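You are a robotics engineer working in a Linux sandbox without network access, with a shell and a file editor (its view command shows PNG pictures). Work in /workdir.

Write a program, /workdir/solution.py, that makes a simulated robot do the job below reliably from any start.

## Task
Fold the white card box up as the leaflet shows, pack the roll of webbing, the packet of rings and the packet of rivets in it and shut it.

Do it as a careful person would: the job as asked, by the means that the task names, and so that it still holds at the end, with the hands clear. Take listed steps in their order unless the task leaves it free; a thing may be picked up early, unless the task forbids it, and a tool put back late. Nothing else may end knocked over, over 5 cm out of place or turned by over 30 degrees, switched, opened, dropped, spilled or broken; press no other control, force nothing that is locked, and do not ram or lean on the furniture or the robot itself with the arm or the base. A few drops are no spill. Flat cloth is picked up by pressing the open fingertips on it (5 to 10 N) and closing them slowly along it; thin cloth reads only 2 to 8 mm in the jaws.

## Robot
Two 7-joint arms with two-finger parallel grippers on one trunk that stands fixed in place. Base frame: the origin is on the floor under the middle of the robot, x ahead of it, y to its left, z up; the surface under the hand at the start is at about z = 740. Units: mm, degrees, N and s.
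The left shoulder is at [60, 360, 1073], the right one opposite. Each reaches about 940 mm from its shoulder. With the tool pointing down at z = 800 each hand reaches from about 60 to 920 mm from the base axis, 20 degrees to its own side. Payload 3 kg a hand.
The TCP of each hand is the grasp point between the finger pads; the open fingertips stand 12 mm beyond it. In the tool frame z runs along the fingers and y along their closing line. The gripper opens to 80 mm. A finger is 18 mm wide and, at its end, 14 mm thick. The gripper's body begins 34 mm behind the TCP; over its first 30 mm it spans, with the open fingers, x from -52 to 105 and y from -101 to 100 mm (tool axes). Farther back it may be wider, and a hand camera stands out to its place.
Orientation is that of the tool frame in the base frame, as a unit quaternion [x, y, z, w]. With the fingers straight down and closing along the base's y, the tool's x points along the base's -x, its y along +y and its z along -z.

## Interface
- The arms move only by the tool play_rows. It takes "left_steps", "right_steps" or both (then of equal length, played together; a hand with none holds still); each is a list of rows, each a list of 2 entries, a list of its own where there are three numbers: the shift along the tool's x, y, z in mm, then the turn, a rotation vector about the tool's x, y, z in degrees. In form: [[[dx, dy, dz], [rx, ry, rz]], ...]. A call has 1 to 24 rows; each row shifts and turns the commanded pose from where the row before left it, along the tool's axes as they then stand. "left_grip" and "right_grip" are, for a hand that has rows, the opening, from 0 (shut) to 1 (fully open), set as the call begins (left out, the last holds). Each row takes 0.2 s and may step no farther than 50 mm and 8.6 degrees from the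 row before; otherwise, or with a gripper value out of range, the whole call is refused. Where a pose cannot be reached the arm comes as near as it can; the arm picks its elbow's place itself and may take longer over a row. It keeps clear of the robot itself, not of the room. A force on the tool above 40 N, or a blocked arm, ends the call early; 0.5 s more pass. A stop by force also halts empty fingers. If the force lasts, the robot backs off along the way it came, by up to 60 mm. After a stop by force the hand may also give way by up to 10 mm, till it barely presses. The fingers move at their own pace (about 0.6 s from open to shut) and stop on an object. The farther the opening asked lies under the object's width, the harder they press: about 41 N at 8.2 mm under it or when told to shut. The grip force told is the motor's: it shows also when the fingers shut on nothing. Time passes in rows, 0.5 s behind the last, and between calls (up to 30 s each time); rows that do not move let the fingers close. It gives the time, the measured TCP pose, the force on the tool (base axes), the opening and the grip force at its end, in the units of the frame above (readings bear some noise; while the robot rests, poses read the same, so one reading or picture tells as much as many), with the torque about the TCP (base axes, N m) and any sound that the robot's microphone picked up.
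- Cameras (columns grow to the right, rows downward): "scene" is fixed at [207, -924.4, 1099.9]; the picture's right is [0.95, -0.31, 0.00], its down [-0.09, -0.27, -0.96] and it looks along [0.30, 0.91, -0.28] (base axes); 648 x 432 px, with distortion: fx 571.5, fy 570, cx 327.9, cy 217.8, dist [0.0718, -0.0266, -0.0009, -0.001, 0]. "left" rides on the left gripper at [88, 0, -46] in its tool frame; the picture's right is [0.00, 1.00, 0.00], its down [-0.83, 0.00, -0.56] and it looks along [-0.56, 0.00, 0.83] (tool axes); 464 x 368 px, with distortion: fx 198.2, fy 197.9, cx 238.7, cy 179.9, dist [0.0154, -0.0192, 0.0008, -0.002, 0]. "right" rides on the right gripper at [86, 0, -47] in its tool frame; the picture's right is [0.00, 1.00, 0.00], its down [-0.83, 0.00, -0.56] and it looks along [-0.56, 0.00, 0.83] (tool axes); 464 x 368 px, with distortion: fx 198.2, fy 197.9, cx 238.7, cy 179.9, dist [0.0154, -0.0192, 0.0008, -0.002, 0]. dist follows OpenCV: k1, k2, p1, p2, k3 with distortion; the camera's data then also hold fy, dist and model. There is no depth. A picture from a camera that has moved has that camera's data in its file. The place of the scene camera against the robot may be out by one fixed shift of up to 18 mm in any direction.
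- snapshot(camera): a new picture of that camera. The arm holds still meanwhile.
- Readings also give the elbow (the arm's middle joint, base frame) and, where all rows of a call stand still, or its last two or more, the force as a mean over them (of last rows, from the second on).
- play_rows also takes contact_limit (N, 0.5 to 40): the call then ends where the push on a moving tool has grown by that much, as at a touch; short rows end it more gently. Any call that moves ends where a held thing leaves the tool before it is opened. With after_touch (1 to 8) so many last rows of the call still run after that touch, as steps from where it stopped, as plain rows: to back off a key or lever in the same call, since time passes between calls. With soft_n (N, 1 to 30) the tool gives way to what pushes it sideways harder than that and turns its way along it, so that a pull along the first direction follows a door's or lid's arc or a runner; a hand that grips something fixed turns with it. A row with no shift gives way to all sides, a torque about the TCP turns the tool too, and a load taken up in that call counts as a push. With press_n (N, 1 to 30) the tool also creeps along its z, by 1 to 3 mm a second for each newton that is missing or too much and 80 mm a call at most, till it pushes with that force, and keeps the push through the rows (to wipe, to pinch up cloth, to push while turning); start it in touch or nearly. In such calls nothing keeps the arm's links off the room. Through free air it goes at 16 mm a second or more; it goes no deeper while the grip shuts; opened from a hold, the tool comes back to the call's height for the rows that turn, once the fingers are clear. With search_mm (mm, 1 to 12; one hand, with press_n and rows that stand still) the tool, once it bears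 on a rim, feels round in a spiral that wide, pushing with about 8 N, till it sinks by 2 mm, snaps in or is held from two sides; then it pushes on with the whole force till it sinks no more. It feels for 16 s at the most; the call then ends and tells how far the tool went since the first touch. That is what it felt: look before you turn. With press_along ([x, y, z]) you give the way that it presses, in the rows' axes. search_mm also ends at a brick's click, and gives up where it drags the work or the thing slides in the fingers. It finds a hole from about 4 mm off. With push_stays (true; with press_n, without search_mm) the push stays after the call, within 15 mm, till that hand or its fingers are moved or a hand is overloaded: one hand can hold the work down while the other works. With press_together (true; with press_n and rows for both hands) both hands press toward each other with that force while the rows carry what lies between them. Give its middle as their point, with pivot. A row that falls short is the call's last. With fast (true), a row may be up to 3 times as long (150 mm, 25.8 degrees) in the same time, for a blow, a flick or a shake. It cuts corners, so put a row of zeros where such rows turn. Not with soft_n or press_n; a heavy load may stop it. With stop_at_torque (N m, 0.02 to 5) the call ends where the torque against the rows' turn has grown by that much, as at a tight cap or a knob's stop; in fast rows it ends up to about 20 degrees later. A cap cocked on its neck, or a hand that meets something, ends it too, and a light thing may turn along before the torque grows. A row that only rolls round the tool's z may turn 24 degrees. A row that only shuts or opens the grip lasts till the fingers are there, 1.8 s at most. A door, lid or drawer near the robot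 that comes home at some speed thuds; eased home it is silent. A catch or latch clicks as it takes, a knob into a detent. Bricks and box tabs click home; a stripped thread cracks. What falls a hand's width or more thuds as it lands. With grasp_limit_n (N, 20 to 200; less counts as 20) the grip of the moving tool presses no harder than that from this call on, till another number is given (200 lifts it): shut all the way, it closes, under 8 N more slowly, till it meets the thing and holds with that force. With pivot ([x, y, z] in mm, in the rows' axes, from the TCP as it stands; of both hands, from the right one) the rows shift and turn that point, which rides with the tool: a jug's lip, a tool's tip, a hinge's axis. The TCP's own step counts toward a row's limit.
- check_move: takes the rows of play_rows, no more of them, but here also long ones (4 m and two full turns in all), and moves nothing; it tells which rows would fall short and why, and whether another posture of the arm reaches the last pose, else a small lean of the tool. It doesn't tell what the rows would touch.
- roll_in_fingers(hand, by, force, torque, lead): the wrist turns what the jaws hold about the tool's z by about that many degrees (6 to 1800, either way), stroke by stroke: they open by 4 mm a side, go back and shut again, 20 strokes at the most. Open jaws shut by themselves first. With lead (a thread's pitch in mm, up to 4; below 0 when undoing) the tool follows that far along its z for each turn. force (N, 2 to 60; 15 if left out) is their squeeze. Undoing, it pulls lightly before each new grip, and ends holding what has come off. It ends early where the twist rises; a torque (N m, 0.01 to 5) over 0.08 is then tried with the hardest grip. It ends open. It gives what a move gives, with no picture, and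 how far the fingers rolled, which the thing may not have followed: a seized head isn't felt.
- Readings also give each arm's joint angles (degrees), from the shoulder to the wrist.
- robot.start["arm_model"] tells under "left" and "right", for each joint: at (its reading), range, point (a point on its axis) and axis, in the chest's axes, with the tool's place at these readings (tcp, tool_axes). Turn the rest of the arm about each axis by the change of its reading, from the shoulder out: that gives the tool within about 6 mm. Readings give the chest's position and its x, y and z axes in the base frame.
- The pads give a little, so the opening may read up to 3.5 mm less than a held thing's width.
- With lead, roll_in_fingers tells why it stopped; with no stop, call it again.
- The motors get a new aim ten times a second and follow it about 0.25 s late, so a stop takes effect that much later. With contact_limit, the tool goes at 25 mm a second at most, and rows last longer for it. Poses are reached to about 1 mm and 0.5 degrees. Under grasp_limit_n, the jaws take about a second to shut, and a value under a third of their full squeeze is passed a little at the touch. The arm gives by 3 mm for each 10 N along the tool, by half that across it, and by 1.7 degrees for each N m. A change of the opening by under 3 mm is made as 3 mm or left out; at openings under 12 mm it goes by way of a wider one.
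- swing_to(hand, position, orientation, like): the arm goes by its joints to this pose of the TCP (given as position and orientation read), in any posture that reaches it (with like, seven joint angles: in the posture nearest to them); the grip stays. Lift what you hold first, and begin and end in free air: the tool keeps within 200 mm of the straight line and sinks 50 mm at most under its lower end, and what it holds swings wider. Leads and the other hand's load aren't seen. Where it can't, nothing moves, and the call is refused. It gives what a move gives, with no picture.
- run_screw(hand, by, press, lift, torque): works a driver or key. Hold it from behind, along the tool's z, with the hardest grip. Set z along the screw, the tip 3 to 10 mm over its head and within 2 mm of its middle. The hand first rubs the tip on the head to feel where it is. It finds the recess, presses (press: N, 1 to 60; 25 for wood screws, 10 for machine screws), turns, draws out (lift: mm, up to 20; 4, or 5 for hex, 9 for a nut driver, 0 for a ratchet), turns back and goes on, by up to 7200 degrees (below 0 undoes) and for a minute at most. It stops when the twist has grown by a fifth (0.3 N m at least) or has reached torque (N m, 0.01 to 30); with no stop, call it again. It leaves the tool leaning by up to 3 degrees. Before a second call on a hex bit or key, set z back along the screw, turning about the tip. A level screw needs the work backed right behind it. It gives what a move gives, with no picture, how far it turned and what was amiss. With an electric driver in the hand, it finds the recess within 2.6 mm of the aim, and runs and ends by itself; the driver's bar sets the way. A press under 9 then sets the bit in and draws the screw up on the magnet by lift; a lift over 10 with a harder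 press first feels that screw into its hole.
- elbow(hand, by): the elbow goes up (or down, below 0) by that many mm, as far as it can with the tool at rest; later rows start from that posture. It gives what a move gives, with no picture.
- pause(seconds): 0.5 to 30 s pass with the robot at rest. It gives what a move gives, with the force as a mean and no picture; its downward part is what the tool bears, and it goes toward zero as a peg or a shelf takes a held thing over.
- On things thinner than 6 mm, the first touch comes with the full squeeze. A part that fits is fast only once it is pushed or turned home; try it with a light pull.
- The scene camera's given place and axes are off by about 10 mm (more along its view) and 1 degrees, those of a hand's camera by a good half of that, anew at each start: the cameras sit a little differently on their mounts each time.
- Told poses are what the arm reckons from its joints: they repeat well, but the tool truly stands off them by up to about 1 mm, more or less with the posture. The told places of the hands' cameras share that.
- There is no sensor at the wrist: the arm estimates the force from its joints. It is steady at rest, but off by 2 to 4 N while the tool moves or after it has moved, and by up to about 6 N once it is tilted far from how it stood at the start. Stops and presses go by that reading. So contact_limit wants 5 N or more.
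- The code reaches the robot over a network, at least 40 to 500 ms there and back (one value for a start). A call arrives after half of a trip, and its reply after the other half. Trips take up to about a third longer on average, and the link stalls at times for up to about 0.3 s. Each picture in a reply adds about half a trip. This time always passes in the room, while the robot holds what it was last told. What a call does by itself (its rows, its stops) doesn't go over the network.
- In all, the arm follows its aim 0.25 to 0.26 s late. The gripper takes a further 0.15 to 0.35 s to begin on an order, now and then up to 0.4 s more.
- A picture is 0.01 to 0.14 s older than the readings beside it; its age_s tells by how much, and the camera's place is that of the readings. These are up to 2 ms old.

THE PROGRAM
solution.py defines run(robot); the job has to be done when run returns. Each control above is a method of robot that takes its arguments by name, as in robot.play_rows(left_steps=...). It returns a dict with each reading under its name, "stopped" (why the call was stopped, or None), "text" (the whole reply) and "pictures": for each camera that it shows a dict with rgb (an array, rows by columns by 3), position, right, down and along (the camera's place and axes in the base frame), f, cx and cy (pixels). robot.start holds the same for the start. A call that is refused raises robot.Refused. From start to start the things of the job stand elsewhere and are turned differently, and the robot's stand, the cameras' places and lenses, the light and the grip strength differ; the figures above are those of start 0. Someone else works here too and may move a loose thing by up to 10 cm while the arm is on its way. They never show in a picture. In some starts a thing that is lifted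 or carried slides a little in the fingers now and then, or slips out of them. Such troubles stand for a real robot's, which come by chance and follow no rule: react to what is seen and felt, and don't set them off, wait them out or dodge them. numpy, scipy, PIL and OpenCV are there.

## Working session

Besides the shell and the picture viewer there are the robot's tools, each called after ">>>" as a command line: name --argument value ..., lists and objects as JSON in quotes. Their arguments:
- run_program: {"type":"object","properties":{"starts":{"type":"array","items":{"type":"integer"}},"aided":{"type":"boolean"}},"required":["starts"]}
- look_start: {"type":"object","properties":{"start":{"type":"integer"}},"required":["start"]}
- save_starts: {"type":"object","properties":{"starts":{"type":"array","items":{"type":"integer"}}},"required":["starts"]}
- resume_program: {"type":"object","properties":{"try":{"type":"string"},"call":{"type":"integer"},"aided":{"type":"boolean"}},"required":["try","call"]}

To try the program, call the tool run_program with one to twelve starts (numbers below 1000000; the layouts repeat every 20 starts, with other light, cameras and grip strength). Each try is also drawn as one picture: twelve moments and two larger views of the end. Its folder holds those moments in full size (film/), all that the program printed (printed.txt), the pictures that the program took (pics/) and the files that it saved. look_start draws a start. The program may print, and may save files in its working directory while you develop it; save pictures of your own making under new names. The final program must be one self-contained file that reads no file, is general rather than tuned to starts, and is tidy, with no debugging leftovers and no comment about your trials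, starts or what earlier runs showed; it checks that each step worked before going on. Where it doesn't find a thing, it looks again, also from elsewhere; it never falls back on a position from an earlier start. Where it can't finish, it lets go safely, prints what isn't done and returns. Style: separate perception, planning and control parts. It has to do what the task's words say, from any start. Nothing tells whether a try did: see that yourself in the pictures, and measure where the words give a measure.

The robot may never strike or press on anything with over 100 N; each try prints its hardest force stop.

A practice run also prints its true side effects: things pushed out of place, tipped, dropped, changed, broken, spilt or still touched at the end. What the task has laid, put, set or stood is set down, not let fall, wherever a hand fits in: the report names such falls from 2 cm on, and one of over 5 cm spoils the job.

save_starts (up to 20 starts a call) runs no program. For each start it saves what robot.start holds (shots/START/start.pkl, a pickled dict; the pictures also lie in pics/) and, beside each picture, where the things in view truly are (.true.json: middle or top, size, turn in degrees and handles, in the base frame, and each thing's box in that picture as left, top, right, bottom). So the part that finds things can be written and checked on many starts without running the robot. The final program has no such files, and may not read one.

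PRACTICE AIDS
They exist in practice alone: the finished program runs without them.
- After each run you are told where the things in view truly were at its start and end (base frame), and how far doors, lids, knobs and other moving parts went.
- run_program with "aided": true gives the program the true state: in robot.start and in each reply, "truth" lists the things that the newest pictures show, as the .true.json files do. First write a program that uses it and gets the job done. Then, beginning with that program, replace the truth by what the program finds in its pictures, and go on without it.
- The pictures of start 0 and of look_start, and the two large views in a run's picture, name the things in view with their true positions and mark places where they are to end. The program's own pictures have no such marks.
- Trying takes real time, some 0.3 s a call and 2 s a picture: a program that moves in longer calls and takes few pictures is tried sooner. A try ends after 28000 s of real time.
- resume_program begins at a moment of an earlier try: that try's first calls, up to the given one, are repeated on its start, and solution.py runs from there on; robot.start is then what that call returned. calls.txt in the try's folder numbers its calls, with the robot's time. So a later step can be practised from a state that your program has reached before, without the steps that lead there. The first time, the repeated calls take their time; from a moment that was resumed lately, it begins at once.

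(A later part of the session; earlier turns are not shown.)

View /workdir/view/packed.png

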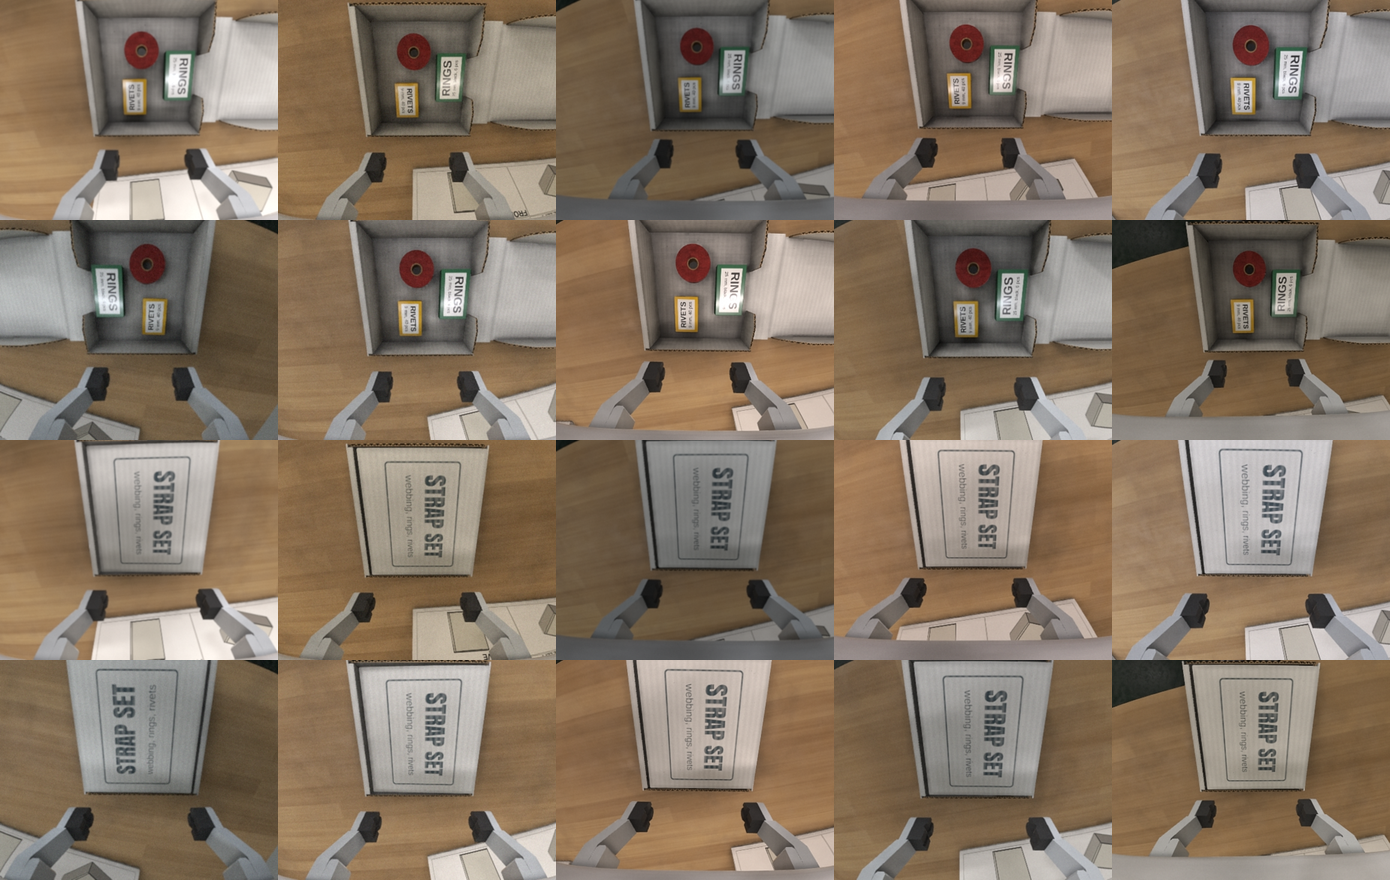

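View /workdir/view/leaf.png

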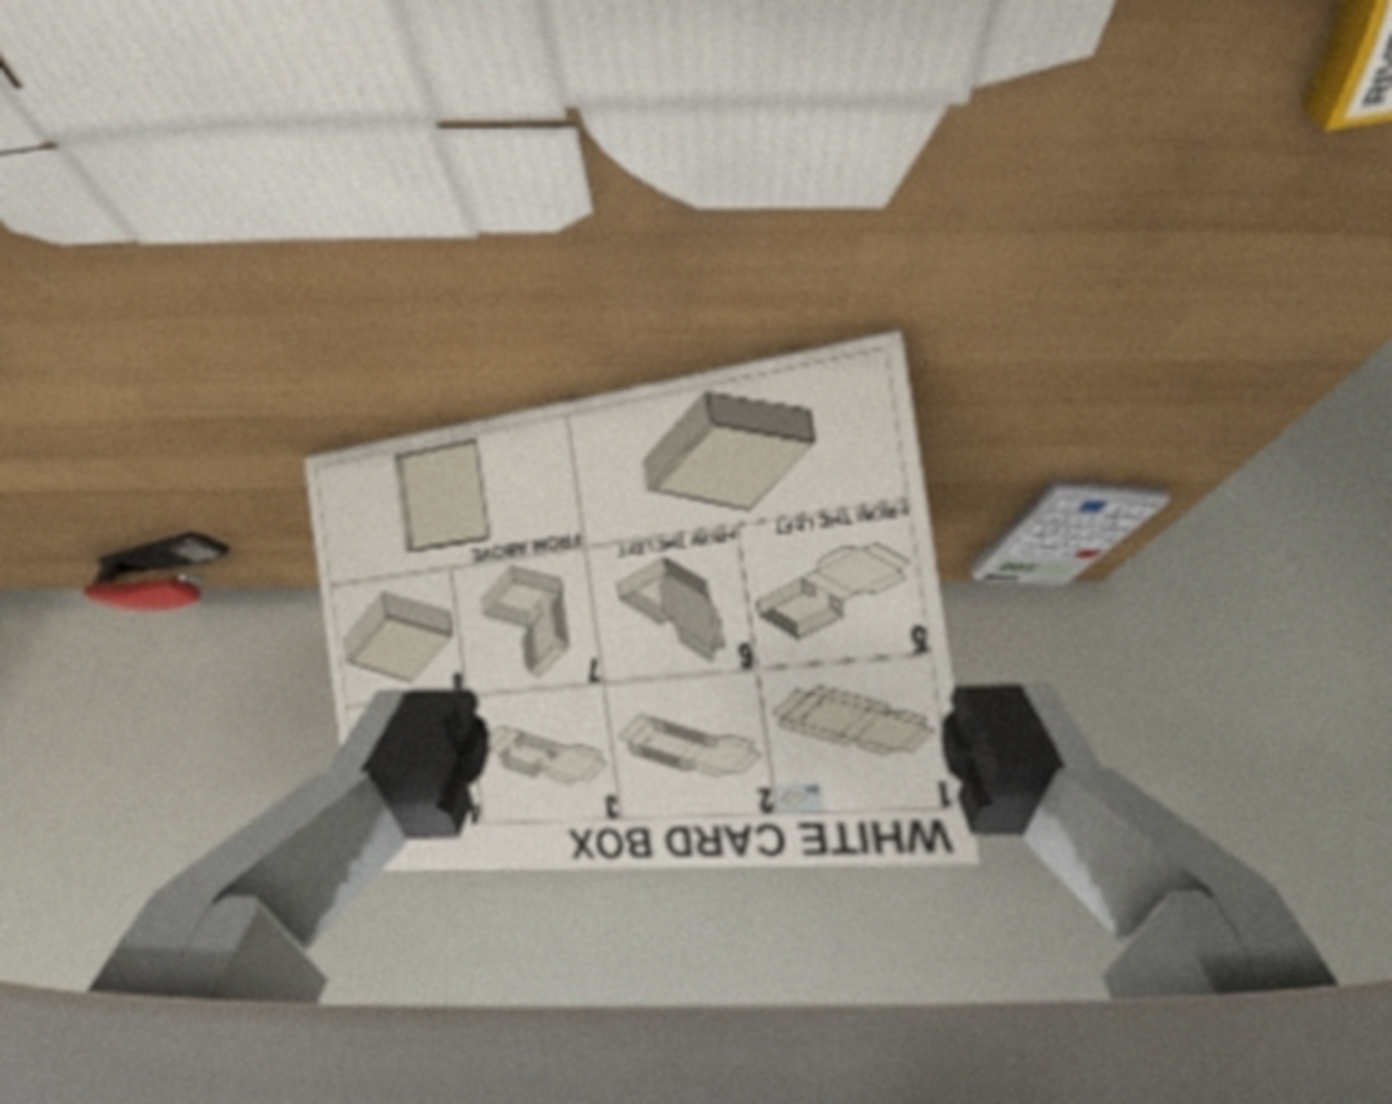

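```bash
cd /workdir
cat src/a_base.py src/b_model.py
```

```text
"""Fold a card mailer box, pack three things in it and shut it.

Everything is reckoned in the work frame: the base frame with z counted from the table, mirrored
when needed so that the lid lies on the side of the hand called LEFT.  A hand's pose is the vector
[x, y, z, turn, lean_x, lean_y]: the TCP, the bearing of the tool's x (the camera's side) and the
lean of the hand's back.  Units are mm, degrees and N.
"""
import re
from contextlib import contextmanager
from dataclasses import dataclass, field, replace

import cv2
import numpy as np
from scipy import ndimage
from scipy.optimize import least_squares
from scipy.spatial.transform import Rotation

# ======================================================================================
# Geometry
# ======================================================================================

LEFT, RIGHT = "left", "right"
HANDS = (LEFT, RIGHT)
TABLE_Z = 740.0
TIP, PALM = np.array([0.0, 0.0, 12.0]), np.array([0.0, 0.0, -34.0])
FINGER_WIDTH, FINGER_THICKNESS, WIDE_OPEN = 18.0, 14.0, 80.0
SHOULDER = {LEFT: np.array([60.0, 360.0]), RIGHT: np.array([60.0, -360.0])}
SHOULDER_HEIGHT, WRIST_BEHIND_TCP = 333.0, 207.0
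LEAST_TURN = {LEFT: -80.0, RIGHT: 80.0}


def sin(degrees):
    return np.sin(np.radians(degrees))


def cos(degrees):
    return np.cos(np.radians(degrees))


def heading(degrees):
    return np.array([cos(degrees), sin(degrees)])


def bearing(vector):
    return np.degrees(np.arctan2(vector[1], vector[0]))


def unit(vector):
    return np.asarray(vector, float) / np.linalg.norm(vector)


def wrap(degrees, period=360.0):
    return (degrees + period / 2) % period - period / 2


def rotation(vector):
    return Rotation.from_rotvec(np.radians(vector)).as_matrix()


def attitude(pose):
    """The tool's axes, as columns, at a pose."""
    turn, lean_x, lean_y = pose[3:]
    return rotation([-lean_y, lean_x, 0]) @ rotation([0, 0, turn - 180]) @ np.diag([-1.0, 1, -1])


def tool_point(pose, point=TIP):
    return pose[:3] + attitude(pose) @ point


def shifted(pose, shift):
    return pose + np.r_[shift, 0, 0, 0]


def at_height(pose, z):
    return np.r_[pose[:2], z, pose[3:]]


def leant(pose, lean):
    """The pose leant farther, about the fingertips."""
    turned = pose + np.r_[0, 0, 0, 0, lean]
    return shifted(turned, tool_point(pose) - tool_point(turned))


def densify(ways, mm, degrees):
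    """Cut ways of equal length, each beginning where its hand stands, into short steps that keep pace."""
    moments = np.swapaxes(ways, 0, 1)
    poses = []
    for start, step in zip(moments, np.diff(moments, axis=0)):
        size = max(np.linalg.norm(step[:, :3], axis=1).max() / mm, 1.05 * np.linalg.norm(step[:, 3:], axis=1).max() / degrees)
        count = max(1, int(np.ceil(size - 1e-6)))
        poses += [start + step * k / count for k in range(1, count + 1)]
    return np.swapaxes(poses, 0, 1)


def other(hand):
    return LEFT if hand == RIGHT else RIGHT


def turn_for(hand, direction):
    """The wrist turn that gives this bearing within the hand's range."""
    return LEAST_TURN[hand] + (direction - LEAST_TURN[hand]) % 360


@dataclass(frozen=True)
class Frame:
    """A place on or over the table and a turn about the vertical."""
    x: float = 0.0
    y: float = 0.0
    yaw: float = 0.0
    z: float = 0.0

    @property
    def origin(self):
        return np.array([self.x, self.y, self.z])

    @property
    def axes(self):
        return rotation([0, 0, self.yaw])

    def to_work(self, points):
        points = np.asarray(points, float)
        n = points.shape[-1]
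        return points @ self.axes[:n, :n].T + self.origin[:n]

    def to_local(self, points):
        points = np.asarray(points, float)
        n = points.shape[-1]
        return (points - self.origin[:n]) @ self.axes[:n, :n]

    def distance(self, frame):
        return np.linalg.norm(self.origin - frame.origin)

    def carry(self, inner):
        """A frame that is given within this one, in work coordinates."""
        x, y, z = self.to_work(inner.origin)
        return Frame(x, y, self.yaw + inner.yaw, z)

    def pose(self, place, turn, lean=(0, 0), point=TIP):
        """The hand's pose that puts a point of the tool at a place, all given in this frame."""
        pose = np.r_[0, 0, 0, turn + self.yaw, self.axes[:2, :2] @ np.asarray(lean, float)]
        pose[:3] = self.to_work(place) - attitude(pose) @ np.asarray(point, float)
        return pose


class Trouble(Exception):
    """A step did not go as planned; it may be tried again after a new look."""


class GiveUp(Exception):
    """The job cannot be finished."""


# ======================================================================================
# The box and the things to pack
# ======================================================================================
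# The box's own frame has its origin under the middle of the base and y toward the lid; +x is the
# side far from the robot.  A crease's angle is 0 while flat and 90 in the finished box.

CARD = 2.8
FAR, NEAR = 1, -1
WALL_DEPTH, RIM_DEPTH, INNER_DEPTH, LID_DEPTH, TUCK_DEPTH = 51.0, 7.0, 50.0, 163.0, 42.5
SIDE_HINGE, EAR_HINGE, WING_HINGE = 91.5, 83.2, 87.0
FRONT_HINGE, BACK_HINGE = -86.6, 86.6
RIM_HINGE = FRONT_HINGE - WALL_DEPTH
INNER_HINGE = RIM_HINGE - RIM_DEPTH
LID_HINGE = BACK_HINGE + WALL_DEPTH
FLAP_HINGE = LID_HINGE + LID_DEPTH
WALL_TOP, DOUBLE_WALL = 54.0, 9.5
FRONT_CREASES, LID_CREASES = ("front wall", "rim", "inner wall"), ("back wall", "lid")
SHUT = {"back wall": 88.0, "lid": 92.0, "flap": 88.0}


def part(sign, name):
    return ("far " if sign == FAR else "near ") + name


@dataclass(frozen=True)
class Panel:
    parent: str
    hinge: tuple
    axis: tuple
    outline: list


def cut_pattern():
    def whole(half):
        return half + [(-x, y) for x, y in reversed(half)]

    def strip(parent, hinge, end, root_width, end_width):
        return Panel(parent, (0, hinge), (np.sign(end - hinge), 0), whole([(root_width, hinge), (end_width, end)]))

    panels = {
        "base": strip("", FRONT_HINGE, BACK_HINGE, SIDE_HINGE, SIDE_HINGE),
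        "front wall": strip("base", FRONT_HINGE, RIM_HINGE, 93, 93),
        "rim": strip("front wall", RIM_HINGE, INNER_HINGE, 90, 90),
        "inner wall": strip("rim", INNER_HINGE, INNER_HINGE - INNER_DEPTH, 88.3, 85.8),
        "back wall": strip("base", BACK_HINGE, LID_HINGE, 92, 92),
        "lid": strip("back wall", LID_HINGE, FLAP_HINGE, WING_HINGE, WING_HINGE),
        "flap": strip("lid", FLAP_HINGE, FLAP_HINGE + TUCK_DEPTH, 81.5, 70.2),
    }
    for sign in (FAR, NEAR):
        side = part(sign, "side")
        for name, parent, hinge, axis, outline in (
            ("side", "base", (sign * SIDE_HINGE, 0), (0, -sign),
             [(SIDE_HINGE, -83.2), (142.6, -83.2), (142.6, 83.2), (SIDE_HINGE, 83.2)]),
            ("front ear", side, (0, -EAR_HINGE), (-1, 0),
             [(94, -144.3), (131, -144.3), (140.6, -124.6), (140.6, -83.2), (94, -83.2)]),
            ("back ear", side, (0, EAR_HINGE), (1, 0),
             [(94, 83.2), (140.6, 83.2), (140.6, 120.4), (131, 140.6), (94, 140.6)]),
            ("wing", "lid", (sign * WING_HINGE, 0), (0, -sign),
             [(87, 143.4), (104, 150), (118, 167.4), (129.6, 191.4), (129.6, 276.4), (87, 293.4)]),
            ("tab", "inner wall", (0, 0), (1, 0), [(33, -197.5), (67, -197.5), (67, -194.6), (33, -194.6)]),
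        ):
            panels[part(sign, name)] = Panel(parent, hinge, axis, [(sign * x, y) for x, y in outline])
    return panels


PANELS = cut_pattern()


@dataclass(frozen=True)
class Box:
    """Where the box lies and how far each crease is folded."""
    frame: Frame
    angles: dict = field(default_factory=dict)

    def angle(self, name):
        return self.angles.get(name, 0.0)

    def bent(self, angles):
        return Box(self.frame, {**self.angles, **angles})

    def placements(self):
        """For each panel the turn and shift that take flat-card points into the work frame."""
        placed = {"": (self.frame.axes, self.frame.origin)}
        for name, panel in PANELS.items():
            turn, shift = placed[panel.parent]
            if self.angle(name):
                fold = rotation(np.r_[panel.axis, 0] * self.angle(name))
                hinge = np.r_[panel.hinge, CARD / 2]
                turn, shift = turn @ fold, turn @ (hinge - fold @ hinge) + shift
            placed[name] = turn, shift
        return placed

    def slabs(self):
        """For each panel the corners of its two faces."""
        placed = self.placements()
        return {name: np.array([[(x, y, z) for x, y in panel.outline] for z in (0, CARD)]) @ placed[name][0].T
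                + placed[name][1] for name, panel in PANELS.items()}


@dataclass(frozen=True)
class Goods:
    """A thing to pack: its size, its colour against the table's wood and its berth in the box."""
    name: str
    length: float
    width: float
    height: float
    round: bool
    hue: tuple
    berth: Frame

    @property
    def radius(self):
        return np.linalg.norm(self.corners()[:, :2], axis=1).max()

    def corners(self):
        if self.round:
            ring = [(self.length / 2 * cos(a), self.width / 2 * sin(a)) for a in range(0, 360, 15)]
        else:
            ring = [(a * self.length / 2, b * self.width / 2) for a, b in ((1, 1), (-1, 1), (-1, -1), (1, -1))]
        return np.array([(x, y, z) for z in (0, self.height) for x, y in ring])


GOODS = (
    Goods("roll of webbing", 52, 52, 20, True, (0.65, 0.26), Frame(-40, -9)),
    Goods("packet of rings", 80, 46, 20, False, (-0.6, 0.0), Frame(0, 52)),
    Goods("packet of rivets", 62, 40, 20, False, (0.08, -0.83), Frame(38, -22)),
)
```

```bash
cd /workdir; cat src/d_plan.py
```

```text
# ======================================================================================
# Planning: where to work
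# ======================================================================================

TRAVEL_HEIGHT, LID_HEADROOM = 110.0, 260.0
VIEW_HEIGHT, CLOSE_VIEW_HEIGHT = 250.0, 140.0
SURVEY_XS = (430, 630, 330, 530)
WORK_Y, WORK_YAW = -105.0, -10.0
LEAST_REACH, EASY_REACH, MOST_REACH = 285.0, 350.0, 790.0


def rectangle(x, y):
    return np.array([(x[0], y[0]), (x[1], y[0]), (x[1], y[1]), (x[0], y[1])], float)


# In the box's frame: where card or fingers come down to the table, and where the hands' bodies pass.
FINGER_ZONE = (rectangle((-180, 180), (-170, 300)), rectangle((-95, 95), (-205, 350)), rectangle((-22, 22), (-300, 385)))
HAND_ZONE = (rectangle((-250, 175), (-200, 330)), rectangle((-110, 110), (-350, 450)))
NEAR_SIDE_ZONE = rectangle((-260, 150), (-140, 140))
BLANK_OUTLINE = np.vstack([panel.outline for panel in PANELS.values()])


def rim_points(polygon, spacing=12.0):
    return np.vstack([np.linspace(a, b, int(np.linalg.norm(b - a) / spacing) + 2)
                      for a, b in zip(polygon, np.roll(polygon, -1, axis=0))])


class Site:
    """The free room on the table, from the first pictures: whatever is not wood, blank or goods is in the way."""

    def __init__(self, views, box, sightings):
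        self.map = TableMap(views)
        wood = ndimage.binary_opening(self.map.wood, np.ones((3, 3)))
        labels, _ = ndimage.label(ndimage.binary_dilation(wood, iterations=3))
        wood &= labels == np.bincount(labels[wood]).argmax()
        seen = self.map.points[wood][:, :2]
        table = self.map.footprint([np.vstack([seen, seen + [600, 0]])])
        movable = self.grown([c for c in box.slabs().values()], 12) | self.grown([s.corners() for s in sightings], 28)
        clutter = ndimage.binary_erosion(table, iterations=3, border_value=1) & ~self.map.wood & ~movable
        clutter = ndimage.binary_opening(clutter, np.ones((3, 3)))
        self._room = self.signed_distance(clutter)
        self._support = -self.signed_distance(table)

    def signed_distance(self, mask):
        if not mask.any():
            return np.full(mask.shape, 1e3)
        return self.map.CELL * (ndimage.distance_transform_edt(~mask) - ndimage.distance_transform_edt(mask))

    def grown(self, bodies, margin):
        return self.signed_distance(self.map.footprint(bodies)) < margin

    def _value(self, image, points):
        cells = self.map.cells(points)
        return ndimage.map_coordinates(image, [cells[..., 1], cells[..., 0]], order=1, mode="nearest")

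    def room(self, points):
        """Distance to the nearest thing that must stay where it is."""
        return self._value(self._room, points)

    def support(self, points):
        """Distance in from the table's edge."""
        return self._value(self._support, points)

    def distance_to(self, bodies, points):
        return self._value(self.signed_distance(self.map.footprint(bodies)), points)


def reach(hand, frame, spot):
    return np.linalg.norm(frame.to_work(spot) - SHOULDER[hand])


@dataclass(frozen=True, eq=False)
class Station:
    """What a kind of work asks of the box's place: more room for the hands, and spots that one of them must reach."""
    zones: tuple
    spots: tuple


FAR_TRAY_WORK = Station((rectangle((0, 252), (-90, 90)), rectangle((0, 205), (-200, 200))), ((LEFT, (120, 80)), (RIGHT, (0, -205))))
FAR_WING_WORK = Station((rectangle((0, 240), (170, 250)),), ((RIGHT, (152, 220)),))
NEAR_WORK = Station((), ((LEFT, (-150, 245)), (RIGHT, (-137, -66)), (RIGHT, (0, -250)), (RIGHT, (100, 195))))


def choose_stations(site):
    """For each kind of work a place with the base on the table, room for the hands and an easy reach; one for all if it will do."""
    body = rectangle((-SIDE_HINGE, SIDE_HINGE), (FRONT_HINGE, FLAP_HINGE))
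    frames = [Frame(x, WORK_Y + dy, WORK_YAW + turn) for x in range(340, 720, 5) for dy in (15, 0, -15, -60, -90, -120)
              for turn in (-5, 0, 5)]

    def best(station, favourite):
        hands = np.vstack([rim_points(zone) for zone in HAND_ZONE + station.zones])

        def cost(frame):
            room = site.room(frame.to_work(hands)).min()
            support = site.support(frame.to_work(body)).min()
            reaches = np.array([reach(hand, frame, spot) for hand, spot in station.spots])
            strain = (0.3 * (EASY_REACH - reaches).clip(0) + (LEAST_REACH - reaches).clip(0) + 5 * (reaches - MOST_REACH).clip(0)).sum()
            return (max(0, 12 - room) ** 2 + 0.5 * max(0, 30 - room) + 0.2 * max(0, 20 - support) ** 2 + 0.3 * max(0, 70 - support)
                    + strain + 0.1 * abs(frame.x - 480) + 0.5 * abs(frame.y - WORK_Y) + 3 * abs(frame.yaw - WORK_YAW)
                    - 25 * (frame == favourite))

        return min(frames, key=cost)

    near = best(NEAR_WORK, None)
    return {NEAR_WORK: near, FAR_TRAY_WORK: best(FAR_TRAY_WORK, near), FAR_WING_WORK: best(FAR_WING_WORK, near)}


def first_crease(frame):
    """The near side, with the hands' parts chosen so that the arms do not cross."""
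    return NEAR_SIDE.swapped() if frame.yaw > 0 else NEAR_SIDE


def choose_first_place(site, start):
    """The nearest place at which both hands can fold the blank's near side without turning it."""
    crease = first_crease(start)

    def cost(frame):
        room = min(site.room(frame.to_work(rim_points(NEAR_SIDE_ZONE))).min(), site.room(frame.to_work(BLANK_OUTLINE)).min() + 10)
        support = site.support(frame.to_work([(-135, -15), (-135, 15)])).min()
        cramp = LEAST_REACH + 15 - reach(crease.hand, frame, (-165, 50 * outward(crease.hand)))
        shortfall = max(0, 15 - room) + max(0, -support) + max(0, cramp) + max(0, abs(frame.y) - 115) + max(0, frame.x - 700)
        return 5 * shortfall + abs(start.to_local(frame.origin)).sum()

    return min((start.carry(Frame(dx, dy)) for dx in range(-100, 101, 10) for dy in range(-250, 251, 10)), key=cost)


def plan_slide(site, start, goal):
    """The blank's places on the way to the goal, bowed toward the robot where it would brush something."""
    def way(bow):
        return [Frame(start.x + t * (goal.x - start.x) - bow * sin(180 * t), start.y + t * (goal.y - start.y),
                      start.yaw + t * (goal.yaw - start.yaw)) for t in np.linspace(0, 1, 9)]

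    def room(frames):
        return min(site.room(frame.to_work(BLANK_OUTLINE)).min() for frame in frames[1:])

    return max((way(bow) for bow in (0, 15, 30, 45)), key=lambda frames: min(room(frames), 15))


def needed_ground(frames, stations):
    """What must be free of loose things for moving the blank along these places and for folding it."""
    return ([frame.to_work(BLANK_OUTLINE) for frame in frames] + [frames[-1].to_work(rectangle((-180, 0), (-70, 70)))]
            + [place.to_work(zone) for place in stations for zone in FINGER_ZONE])


def in_the_way(site, sighting, ground):
    return site.distance_to(ground, rim_points(sighting.corners()[:, :2])).min() < 8


def hand_for(place):
    return LEFT if place.y > 0 else RIGHT


def choose_parking(site, sighting, ground, neighbours):
    """The nearest spot that is out of the way and leaves room for the hand."""
    spots = site.map.points[::2, ::2].reshape(-1, 3)
    radius = sighting.goods.radius
    reaches = np.array([np.linalg.norm(spots[:, :2] - SHOULDER[hand], axis=1) for hand in HANDS])
    shortfall = (np.maximum(0, radius + 25 - site.distance_to(ground, spots))
                 + np.maximum(0, radius + 45 - site.distance_to(neighbours, spots))
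                 + np.maximum(0, 125 - site.room(spots)) * 0.5 + np.maximum(0, radius + 25 - site.room(spots))
                 + np.maximum(0, radius + 15 - site.support(spots))
                 + np.maximum(0, reaches[HANDS.index(hand_for(sighting.frame))] - 680)
                 + np.maximum(0, EASY_REACH - reaches.min(axis=0)) * 0.5 + np.maximum(0, 290 - spots[:, 0]))
    return spots[np.argmin(20 * shortfall + np.linalg.norm(spots - sighting.frame.origin, axis=1))]


def within_walls(box, place):
    return bool((abs(box.frame.to_local(place[:2])) < [SIDE_HINGE, BACK_HINGE]).all())


def well_packed(box, sighting):
    """Whether the thing lies in the box, under the lid's height and clear of where the flap and the wings go."""
    x, y, z = box.frame.to_local(sighting.corners()).T
    return abs(x).max() < 82 and y.min() > -69 and y.max() < 86 and z.max() < 47


# ======================================================================================
# Planning: poses and paths of the hands
# ======================================================================================

def outward(hand):
    return 1 if hand == LEFT else -1


def uncramped(hand, pose):
    """The pose, leant away from the shoulder about the fingertips where the elbow would have to fold too far."""
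    wrist = tool_point(pose, np.array([0, 0, -WRIST_BEHIND_TCP]))
    away = wrist[:2] - SHOULDER[hand]
    span = np.interp(pose[2], [25, 120], [208, 240])
    lack = 95 + np.sqrt(max(0, span ** 2 - (wrist[2] - SHOULDER_HEIGHT) ** 2)) - np.linalg.norm(away)
    return leant(pose, np.degrees(max(0, lack) / (WRIST_BEHIND_TCP + TIP[2])) * unit(away))


def view_pose(place, turn, height, lean=18.0):
    """The pose whose camera stands over a place and looks nearly straight down."""
    direction = heading(turn)
    return Frame().pose(np.r_[np.asarray(place)[:2] - 72 * direction, height], turn, -lean * direction)


def rest_pose(hand):
    return Frame().pose([480, 360 * outward(hand), 200], 180)


def pressing(hand, pose, depth):
    """The aim that presses down from a pose with some 2.4 N for each millimetre of depth.

    The arm gives aslant, along the line to its shoulder; aiming the same way keeps the tips from skidding.
    """
    return shifted(pose, depth * np.r_[0.28 * unit(SHOULDER[hand] - pose[:2]), -1])


@dataclass(frozen=True)
class Prop:
    """Fingertips that hold the card down, in the box's frame; `edge` is the line across the tips that bears."""
    place: tuple
    turn: float
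    lean: tuple = (0, 0)
    gap: float = 70.0
    edge: float = 0.0
    level: float = CARD
    depth: float = 7.5
    brace: tuple = (0, 0)
    elbow_drop: float = 0.0

    def over(self, frame, height):
        return frame.pose([*self.place, self.level + height], self.turn, self.lean, TIP + [self.edge, 0, 0])

    def aim(self, hand, frame):
        return pressing(hand, shifted(self.over(frame, 0.2), frame.axes @ [*self.brace, 0]), self.depth)


@dataclass(frozen=True)
class Push:
    """The open fingers' sides push the flat blank by an edge, along the one of its axes on which the goal lies farther."""
    start: Frame
    goal: Frame

    @property
    def shift(self):
        x, y, _ = self.start.to_local(self.goal.origin)
        return np.array([x, 0.0] if abs(x) > abs(y) else [0.0, y])

    @property
    def contact(self):
        """The middle between the fingers as they meet the edge, in the box's frame."""
        direction = unit(self.shift)
        edge = BLANK_OUTLINE[np.argmin(BLANK_OUTLINE @ direction)] @ direction
        return (edge - FINGER_WIDTH / 2) * direction + [0, 30 * abs(direction[0])]

    @property
    def hand(self):
        return hand_for(self.start.carry(Frame(*(self.contact + self.shift / 2))))

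    def places(self):
        return [self.start.carry(Frame(*(t * self.shift))) for t in np.linspace(0, 1, 5)]

    def pose(self, along, z):
        turn = 180 if self.shift[0] else 180 - 90 * outward(self.hand)
        return self.start.pose([*(self.contact + along * unit(self.shift)), z], turn)

    def fingers(self):
        """The ground on which they come down."""
        pose = self.pose(-10, 0)
        return Frame(*pose[:2], pose[3]).to_work(rectangle((-12, 12), (-60, 60)))


def wall_grip(hand, frame):
    """The fingers astride the near side wall."""
    return frame.pose([-SIDE_HINGE - 1, 0, 28], 180 - 90 * outward(hand))


def grasp_height(goods):
    """How far over its underside the fingertips take a thing; the palm has to stay over its top."""
    return max(9.0, goods.height - 34)


def finger_spots(frame, goods, opening):
    """Outlines of the two fingers beside a thing that is held across its width."""
    return [frame.to_work(rectangle((-10, 10), (s * opening / 2, s * (opening / 2 + 20)))) for s in (-1, 1)]


def plan_grasp(site, hand, sighting, obstacles):
    """The wrist's turn for taking a thing across its width with the fingers clear of its neighbours."""
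    opening = min(WIDE_OPEN, sighting.goods.width + 24)
    yaws = range(0, 360, 15) if sighting.goods.round else (sighting.frame.yaw, sighting.frame.yaw + 180)

    def cost(turn):
        frame = replace(sighting.frame, yaw=turn)
        fingers = np.vstack(finger_spots(frame, sighting.goods, opening))
        body = frame.to_work([(0, -101), (0, 101), (105, 0)])
        return (10 * max(0, 8 - min(site.distance_to(obstacles, fingers).min(), site.room(fingers).min()))
                + max(0, 10 - site.room(body).min()) + 0.1 * abs(turn - 180 + 30 * outward(hand)))

    return min((turn_for(hand, yaw) for yaw in yaws), key=cost), opening


def plan_carry(site, start, goal, obstacles, radius):
    """The way from over one pose to over another: low above the bare table, high above things, and on the robot's side."""
    corner = (start + goal) / 2
    corner[0] = min(start[0], goal[0])
    way = densify([[start, corner, goal]], 15, 8)[0]
    near = np.minimum(site.distance_to(obstacles, way), site.room(way)) < radius + 12
    lifts = ndimage.maximum_filter1d(np.where(near, WALL_TOP + 12, 15), 3)
    return [shifted(pose, [0, 0, lift]) for pose, lift in zip([start, *way], [lifts[0], *lifts])]


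# ======================================================================================
# Planning: the folds
# ======================================================================================
# Card springs back to some 0.6 of the angle that it was bent to, so each crease is bent far over.

@dataclass(frozen=True)
class Crease:
    """How a flat panel is raised: bent to `peak`, it has to stay at `least` or more.

    `hinge` lies in the box's frame, with x out over the panel.
    """
    name: str
    hand: str
    hinge: Frame
    depth: float
    holder: Prop
    bite_turn: float = -90.0
    bite_to: float = 57.0
    stroke_at: float = 0.0
    stroke_lean: float = 0.0
    peak: float = 0.0
    dwell: float = 0.0
    least: float = 0.0

    def swapped(self):
        """The mirror image of this fold, in which the hands change parts."""
        (x, y), hinge = self.holder.place, self.hinge
        return replace(self, hand=other(self.hand), hinge=Frame(hinge.x, -hinge.y, 360 - hinge.yaw),
                       holder=replace(self.holder, place=(x, -y), turn=360 - self.holder.turn),
                       bite_turn=-self.bite_turn, stroke_at=-self.stroke_at, stroke_lean=-self.stroke_lean)


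def lateral_crease(sign, name, hinge, depth, holder_y, stroke_at, peak, dwell, least):
    """A panel on the far or near side; the hands lean apart so that the forearms pass each other."""
    far = sign == FAR
    holder = Prop((-42 * sign, holder_y), 180 if far else 360, (-16 * sign, 0), brace=(1.3 * sign, 0), edge=9,
                  elbow_drop=0 if far else 20)
    return Crease(part(sign, name), RIGHT if far else LEFT, Frame(sign * hinge[0], hinge[1], 360 if far else 180), depth,
                  holder, stroke_at=stroke_at, stroke_lean=-12, peak=peak, dwell=dwell, least=least)


FAR_SIDE, NEAR_SIDE = (lateral_crease(sign, "side", (SIDE_HINGE, -12 * sign), 51.1, 30 * sign, -38, 166, 4, 81)
                       for sign in (FAR, NEAR))
FAR_WING, NEAR_WING = (lateral_crease(sign, "wing", (WING_HINGE, 230 - 10 * sign), 42.6, 218 + 23 * sign, -14, 167, 0, 86)
                       for sign in (FAR, NEAR))
FLAP = Crease("flap", LEFT, Frame(0, FLAP_HINGE, 90), TUCK_DEPTH, Prop((0, 165), 270), bite_turn=90, peak=148, least=72)
INNER_WALL = Crease("inner wall", RIGHT, Frame(0, -141, 270), 53.6, Prop((0, 121), 90, (0, 10), edge=9), bite_to=68)
BITE, BITE_GIVE, BITE_BELOW = 7.0, 1.2, 15.0


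def bite_pose(crease, hinge, reach, z):
    """The shut fingers' back toward the hinge, with its lowest edge at this reach and height."""
    return hinge.pose([reach, 0, z], crease.bite_turn, (-3, 0), [0, -FINGER_THICKNESS * sin(crease.bite_turn), TIP[2]])


def plan_bite(crease, hinge):
    """Friction on its edge lifts the flat panel while the finger aims along an arc inside that edge."""
    radius, top = crease.depth - BITE, crease.bite_to
    arc = [bite_pose(crease, hinge, *(radius * heading(a) + 0.5 * heading(a - 90) + [-BITE_GIVE, CARD / 2]))
           for a in np.arange(3, top + 1, 3)]
    clear = crease.depth * sin(top) + 8
    return arc, [bite_pose(crease, hinge, reach, clear) for reach in (crease.depth * cos(top) + 3, crease.depth + 8)]


def plan_stroke(crease, hinge, angle, peak):
    """The fingers' side gets behind the raised panel and lays it over.  Gives the way in, over and out."""
    def pose(reach, z, lean=0.0):
        aside = crease.stroke_lean * np.clip((z - 3) / 25, 0, 1)
        return hinge.pose([reach, crease.stroke_at, z], 0, (lean, aside), [-FINGER_WIDTH / 2, 0, TIP[2]])

    depth, first = crease.depth + 0.5, np.clip(angle - 15, 25, 70)

    def height(a):
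        return max(3, CARD / 2 + depth * sin(a) - np.interp(a, [25, 50, 90], [19, 16, 11]))

    way_in = [pose(depth * cos(first) + 13, z) for z in (depth + 12, height(first))]
    over = [pose(depth * cos(first) + 3, height(first))]
    over += [pose((depth - 2) * cos(a) + CARD / 2 * sin(a), height(a)) for a in np.arange(first, 90, 5)]
    over += [pose(*((depth - 11) * heading(a) + CARD / 2 * heading(a - 90) + [0, CARD / 2]), min(8, (a - 90) / 4))
             for a in [*np.arange(90, peak, 5), peak, peak, peak]]
    return way_in, over, over[-3::-3][1:5] + [pose(depth / 2, depth + 10)]


FRONT, BACK = -1, 1
EAR_HAND = {FRONT: RIGHT, BACK: LEFT}
EAR_HOLDER = {FRONT: Prop((0, 190), 90, (0, 12), edge=9), BACK: Prop((0, -165), 270, (0, -12), edge=9)}
EAR_PEAK, EAR_REST = 171.0, 84.0


def ear_name(sign, end):
    return part(sign, "front ear" if end == FRONT else "back ear")


def plan_ear(frame, sign, end):
    """One finger of the open hand sweeps the ear in and goes back with it as it springs.  Gives the way in and the sweep."""
    hinge = np.array([sign * (SIDE_HINGE + 1), end * EAR_HINGE])

    def pose(angle, z=6.5):
        def along(a):
            return np.array([-sign * sin(a), end * cos(a)])

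        wrist = np.clip(angle, 0, 90)
        standoff = CARD / 2 + FINGER_WIDTH / 2 * cos(angle - wrist) + FINGER_THICKNESS / 2 * abs(sin(angle - wrist))
        finger = hinge + 40 * along(angle) + standoff * along(angle - 90)
        place = finger - (WIDE_OPEN + FINGER_THICKNESS) / 2 * along(wrist)
        return frame.pose([*place, z], 180 - 90 * end + sign * end * (wrist - 90))

    aside = frame.axes @ [16 * sign, 0, 0]
    way_in = [shifted(pose(-30, TRAVEL_HEIGHT), aside), shifted(pose(-30), aside), pose(-30)]
    sweep = [*np.arange(-20, 0, 10), *np.arange(0, 91, 7.5), *np.arange(100, EAR_PEAK, 8), *[EAR_PEAK] * 3,
             *np.arange(EAR_PEAK - 10, 82, -8)]
    return way_in, [pose(a) for a in sweep] + [pose(82), pose(82, 80)]


FRONT_STATES = ((0, 0, 0), (0, 3, 10), (0, 5, 23), (0, 50, 5), (4, 3, 52), (8, 8, 35), (22, 9, 38), (45, 6, 35), (48, 10, 60),
                (52, 25, 72), (52, 40, 74), (90, 80, 100))


class FrontRoll:
    """Raising the front wall and rolling the inner wall over the ears.  Places are (out from the crease, height)."""
    GAP, LIFT, RELEASE = 56.0, 84.0, 50.0
    # The opening, how far inside the wall the inner pad stands, and its height.
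    PINCH = ((46, 19, 46), (36, 19.5, 43), (27, 20, 40), (21, 19.6, 37), (16, 14.6, 33), (11, 9.6, 31), (5, 7.1, 29))

    def __init__(self, inner_hinge):
        self.frame = inner_hinge.carry(Frame(INNER_WALL.hinge.y - FRONT_HINGE))

    def pose(self, place, gap, thickness=0.0):
        return self.frame.pose([place[0], 0, place[1]], -90, point=[0, gap / 2 + thickness, TIP[2]])

    @staticmethod
    def on_inner_wall(front, total, along):
        """A point on its outer face when the front wall and the inner wall stand at these angles to the table."""
        rim = front + np.interp(total - front, [0, 45, 65, 115, 140], [0, 10, 16, 18, 28])
        return (WALL_DEPTH * heading(front) + RIM_DEPTH * heading(rim) + along * heading(total)
                + CARD / 2 * heading(total - 90) + [0, CARD / 2])

    def by_outer_pad(self, place, gap=WIDE_OPEN, lean=0.0):
        return self.frame.pose([place[0], 0, place[1]], -90, (lean, 0), [0, -gap / 2, TIP[2]])

    def held(self, front):
        """The fingers on both faces of the inner wall, when the front wall stands at this angle."""
        lean = front / 4
        out, z = (WALL_DEPTH + RIM_DEPTH - 0.3) * heading(front + 1.5) + 19 * heading(90 + lean)
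        return self.frame.pose([out, 0, z + CARD / 2], -90, (-lean, 0))

    def reaching(self, front):
        """The outer pad lifts the inner wall by its edge, so far that shutting the fingers stands it up."""
        edge = WALL_DEPTH + RIM_DEPTH + INNER_DEPTH
        places = ((edge + 8, 110), (edge + 8, 8), (edge - 3, 8), (96, 21), (85, 31))
        return [self.by_outer_pad(place, self.GAP) for place in places] + [self.held(front)]

    def lifting(self, start, end):
        return [self.held(front) for front in np.linspace(start, end, int(abs(end - start) / 3) + 2)]

    def rolling(self):
        """The inner finger's back lays the inner wall over; the other finger stays outside the front wall."""
        by_back = [(75, 120), (75, 72)] + [self.on_inner_wall(front, total, 37)
                                           for front, total in ((41, 108), (52, 128), (61, 148), (68, 166), (73, 180))]
        return ([self.pose(place, self.GAP, FINGER_THICKNESS) for place in by_back]
                + [self.pose(self.on_inner_wall(front, total, 24), self.GAP) for front, total in ((77, 195), (82, 210))])

    def catching(self):
        """For walls that have sprung back half way: the outer finger stands them up, the inner one stays over them."""
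        return [self.by_outer_pad(place, lean=15) for place in ((48, 110), (48, 36), (30, 36), (14, 43), (3, 49))]

    def straddling(self):
        """For a wall that stands but has not latched."""
        return [self.pose((-22, z), self.GAP) for z in (110, 68, 46)]

    def pinching(self, caught=False):
        """Poses and openings that bring the two walls together."""
        closing = [(self.by_outer_pad((3, z), gap, lean), gap)
                   for gap, z, lean in ((70, 50, 15), (60, 50, 15), (52, 50, 15), (46, 50, 11), (41, 49, 4), (34, 45, 0))]
        pinch = [(self.pose((-inside, z), max(gap, 8.5)), gap) for gap, inside, z in self.PINCH]
        return closing + pinch[2:] if caught else pinch

    def astride(self, depth, lean=0.0):
        """The fingers on both sides of the double wall, and the palm aimed `depth` under its rim."""
        return pressing(RIGHT, self.frame.pose([-4.5, 0, 58], -90, (-lean, 0), PALM), depth)

    def centre(self, lag):
        """Give in to the wall's sideways push, which only adds to the friction on the pads."""
        off = (lag @ self.frame.axes)[0]
        self.frame = self.frame.carry(Frame(0.7 * off if abs(off) > 1 else 0.0))


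LID_STATES = ((0, 0), (6, 0), (12, 0), (18, 1), (24, 3), (30, 8), (40, 18), (47, 30), (50, 42), (56, 52), (68, 62), (80, 72), (87, 82))
RIM_HOLDER = Prop((0, -88), 270, (0, -35), gap=76, edge=5, level=50.5, depth=5.5)


class LidWay:
    """One hand lifts the lid by its flap, gets behind it and lays it over; the other tucks the flap in."""
    LIFT = 57.0
    # Back wall, lid, how far from the lid's crease the finger bears, and the finger's lean.
    RAISING = ((50, 32, 140, 30), (55, 38, 100, 30), (72, 38, 90, 20), (88, 38, 89, 12), (91, 45, 89, 12), (91, 52, 89, 12))

    def __init__(self, box):
        self.frame = box.frame
        self.angles = [box.angle(name) for name in LID_CREASES]
        self.slope = bearing(self.on_lid(*self.angles, LID_DEPTH) - [BACK_HINGE, CARD / 2])

    @staticmethod
    def on_lid(back, lid, along, out=0.0):
        total = back + lid
        return WALL_DEPTH * heading(back) + along * heading(total) + out * heading(total - 90) + [BACK_HINGE, CARD / 2]

    def flap_grip(self, angle, reach=17.0):
        direction = 88 + 0.85 * angle
        return self.frame.pose([0, *(self.on_lid(angle, 0, LID_DEPTH) + reach * heading(direction))], 180, (0, 90 - direction))

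    def finger(self, place, lean):
        return self.frame.pose([0, *place], 90, (0, lean), TIP - [FINGER_WIDTH / 2, 0, 0])

    def pushing(self, back, lid, along, lean=12):
        heel = FINGER_WIDTH * max(0, sin(back + lid + lean - 180))
        return self.finger(self.on_lid(back, lid, along, CARD / 2 + heel), lean)

    def raising(self):
        """From behind the lid as it stands, till it leans over the box."""
        def under_edge(back, lid, along=LID_DEPTH):
            return self.finger(self.on_lid(back, lid, along) - 20 * heading(60), 30)

        now = min(self.slope, 45)
        way = [under_edge(now - 2, 0, 190), under_edge(now - 2, 0, 172), under_edge(now + 1, 0, 160)]
        way += [under_edge(back, lid) for back, lid in ((22, 4), (32, 12), (40, 22)) if back + lid > now + 8]
        return way + [self.pushing(*stage) for stage in self.RAISING]

    def lowering(self, start, end):
        return [self.pushing(90, lid, 89) for lid in np.linspace(start, end, 6)[1:]]

    def tucking(self, y):
        """The leading edges of the open fingertips, a little over the rim."""
        return self.frame.pose([0, y, 70], 270, (0, -30), TIP - [FINGER_WIDTH / 2, 0, 0])
```

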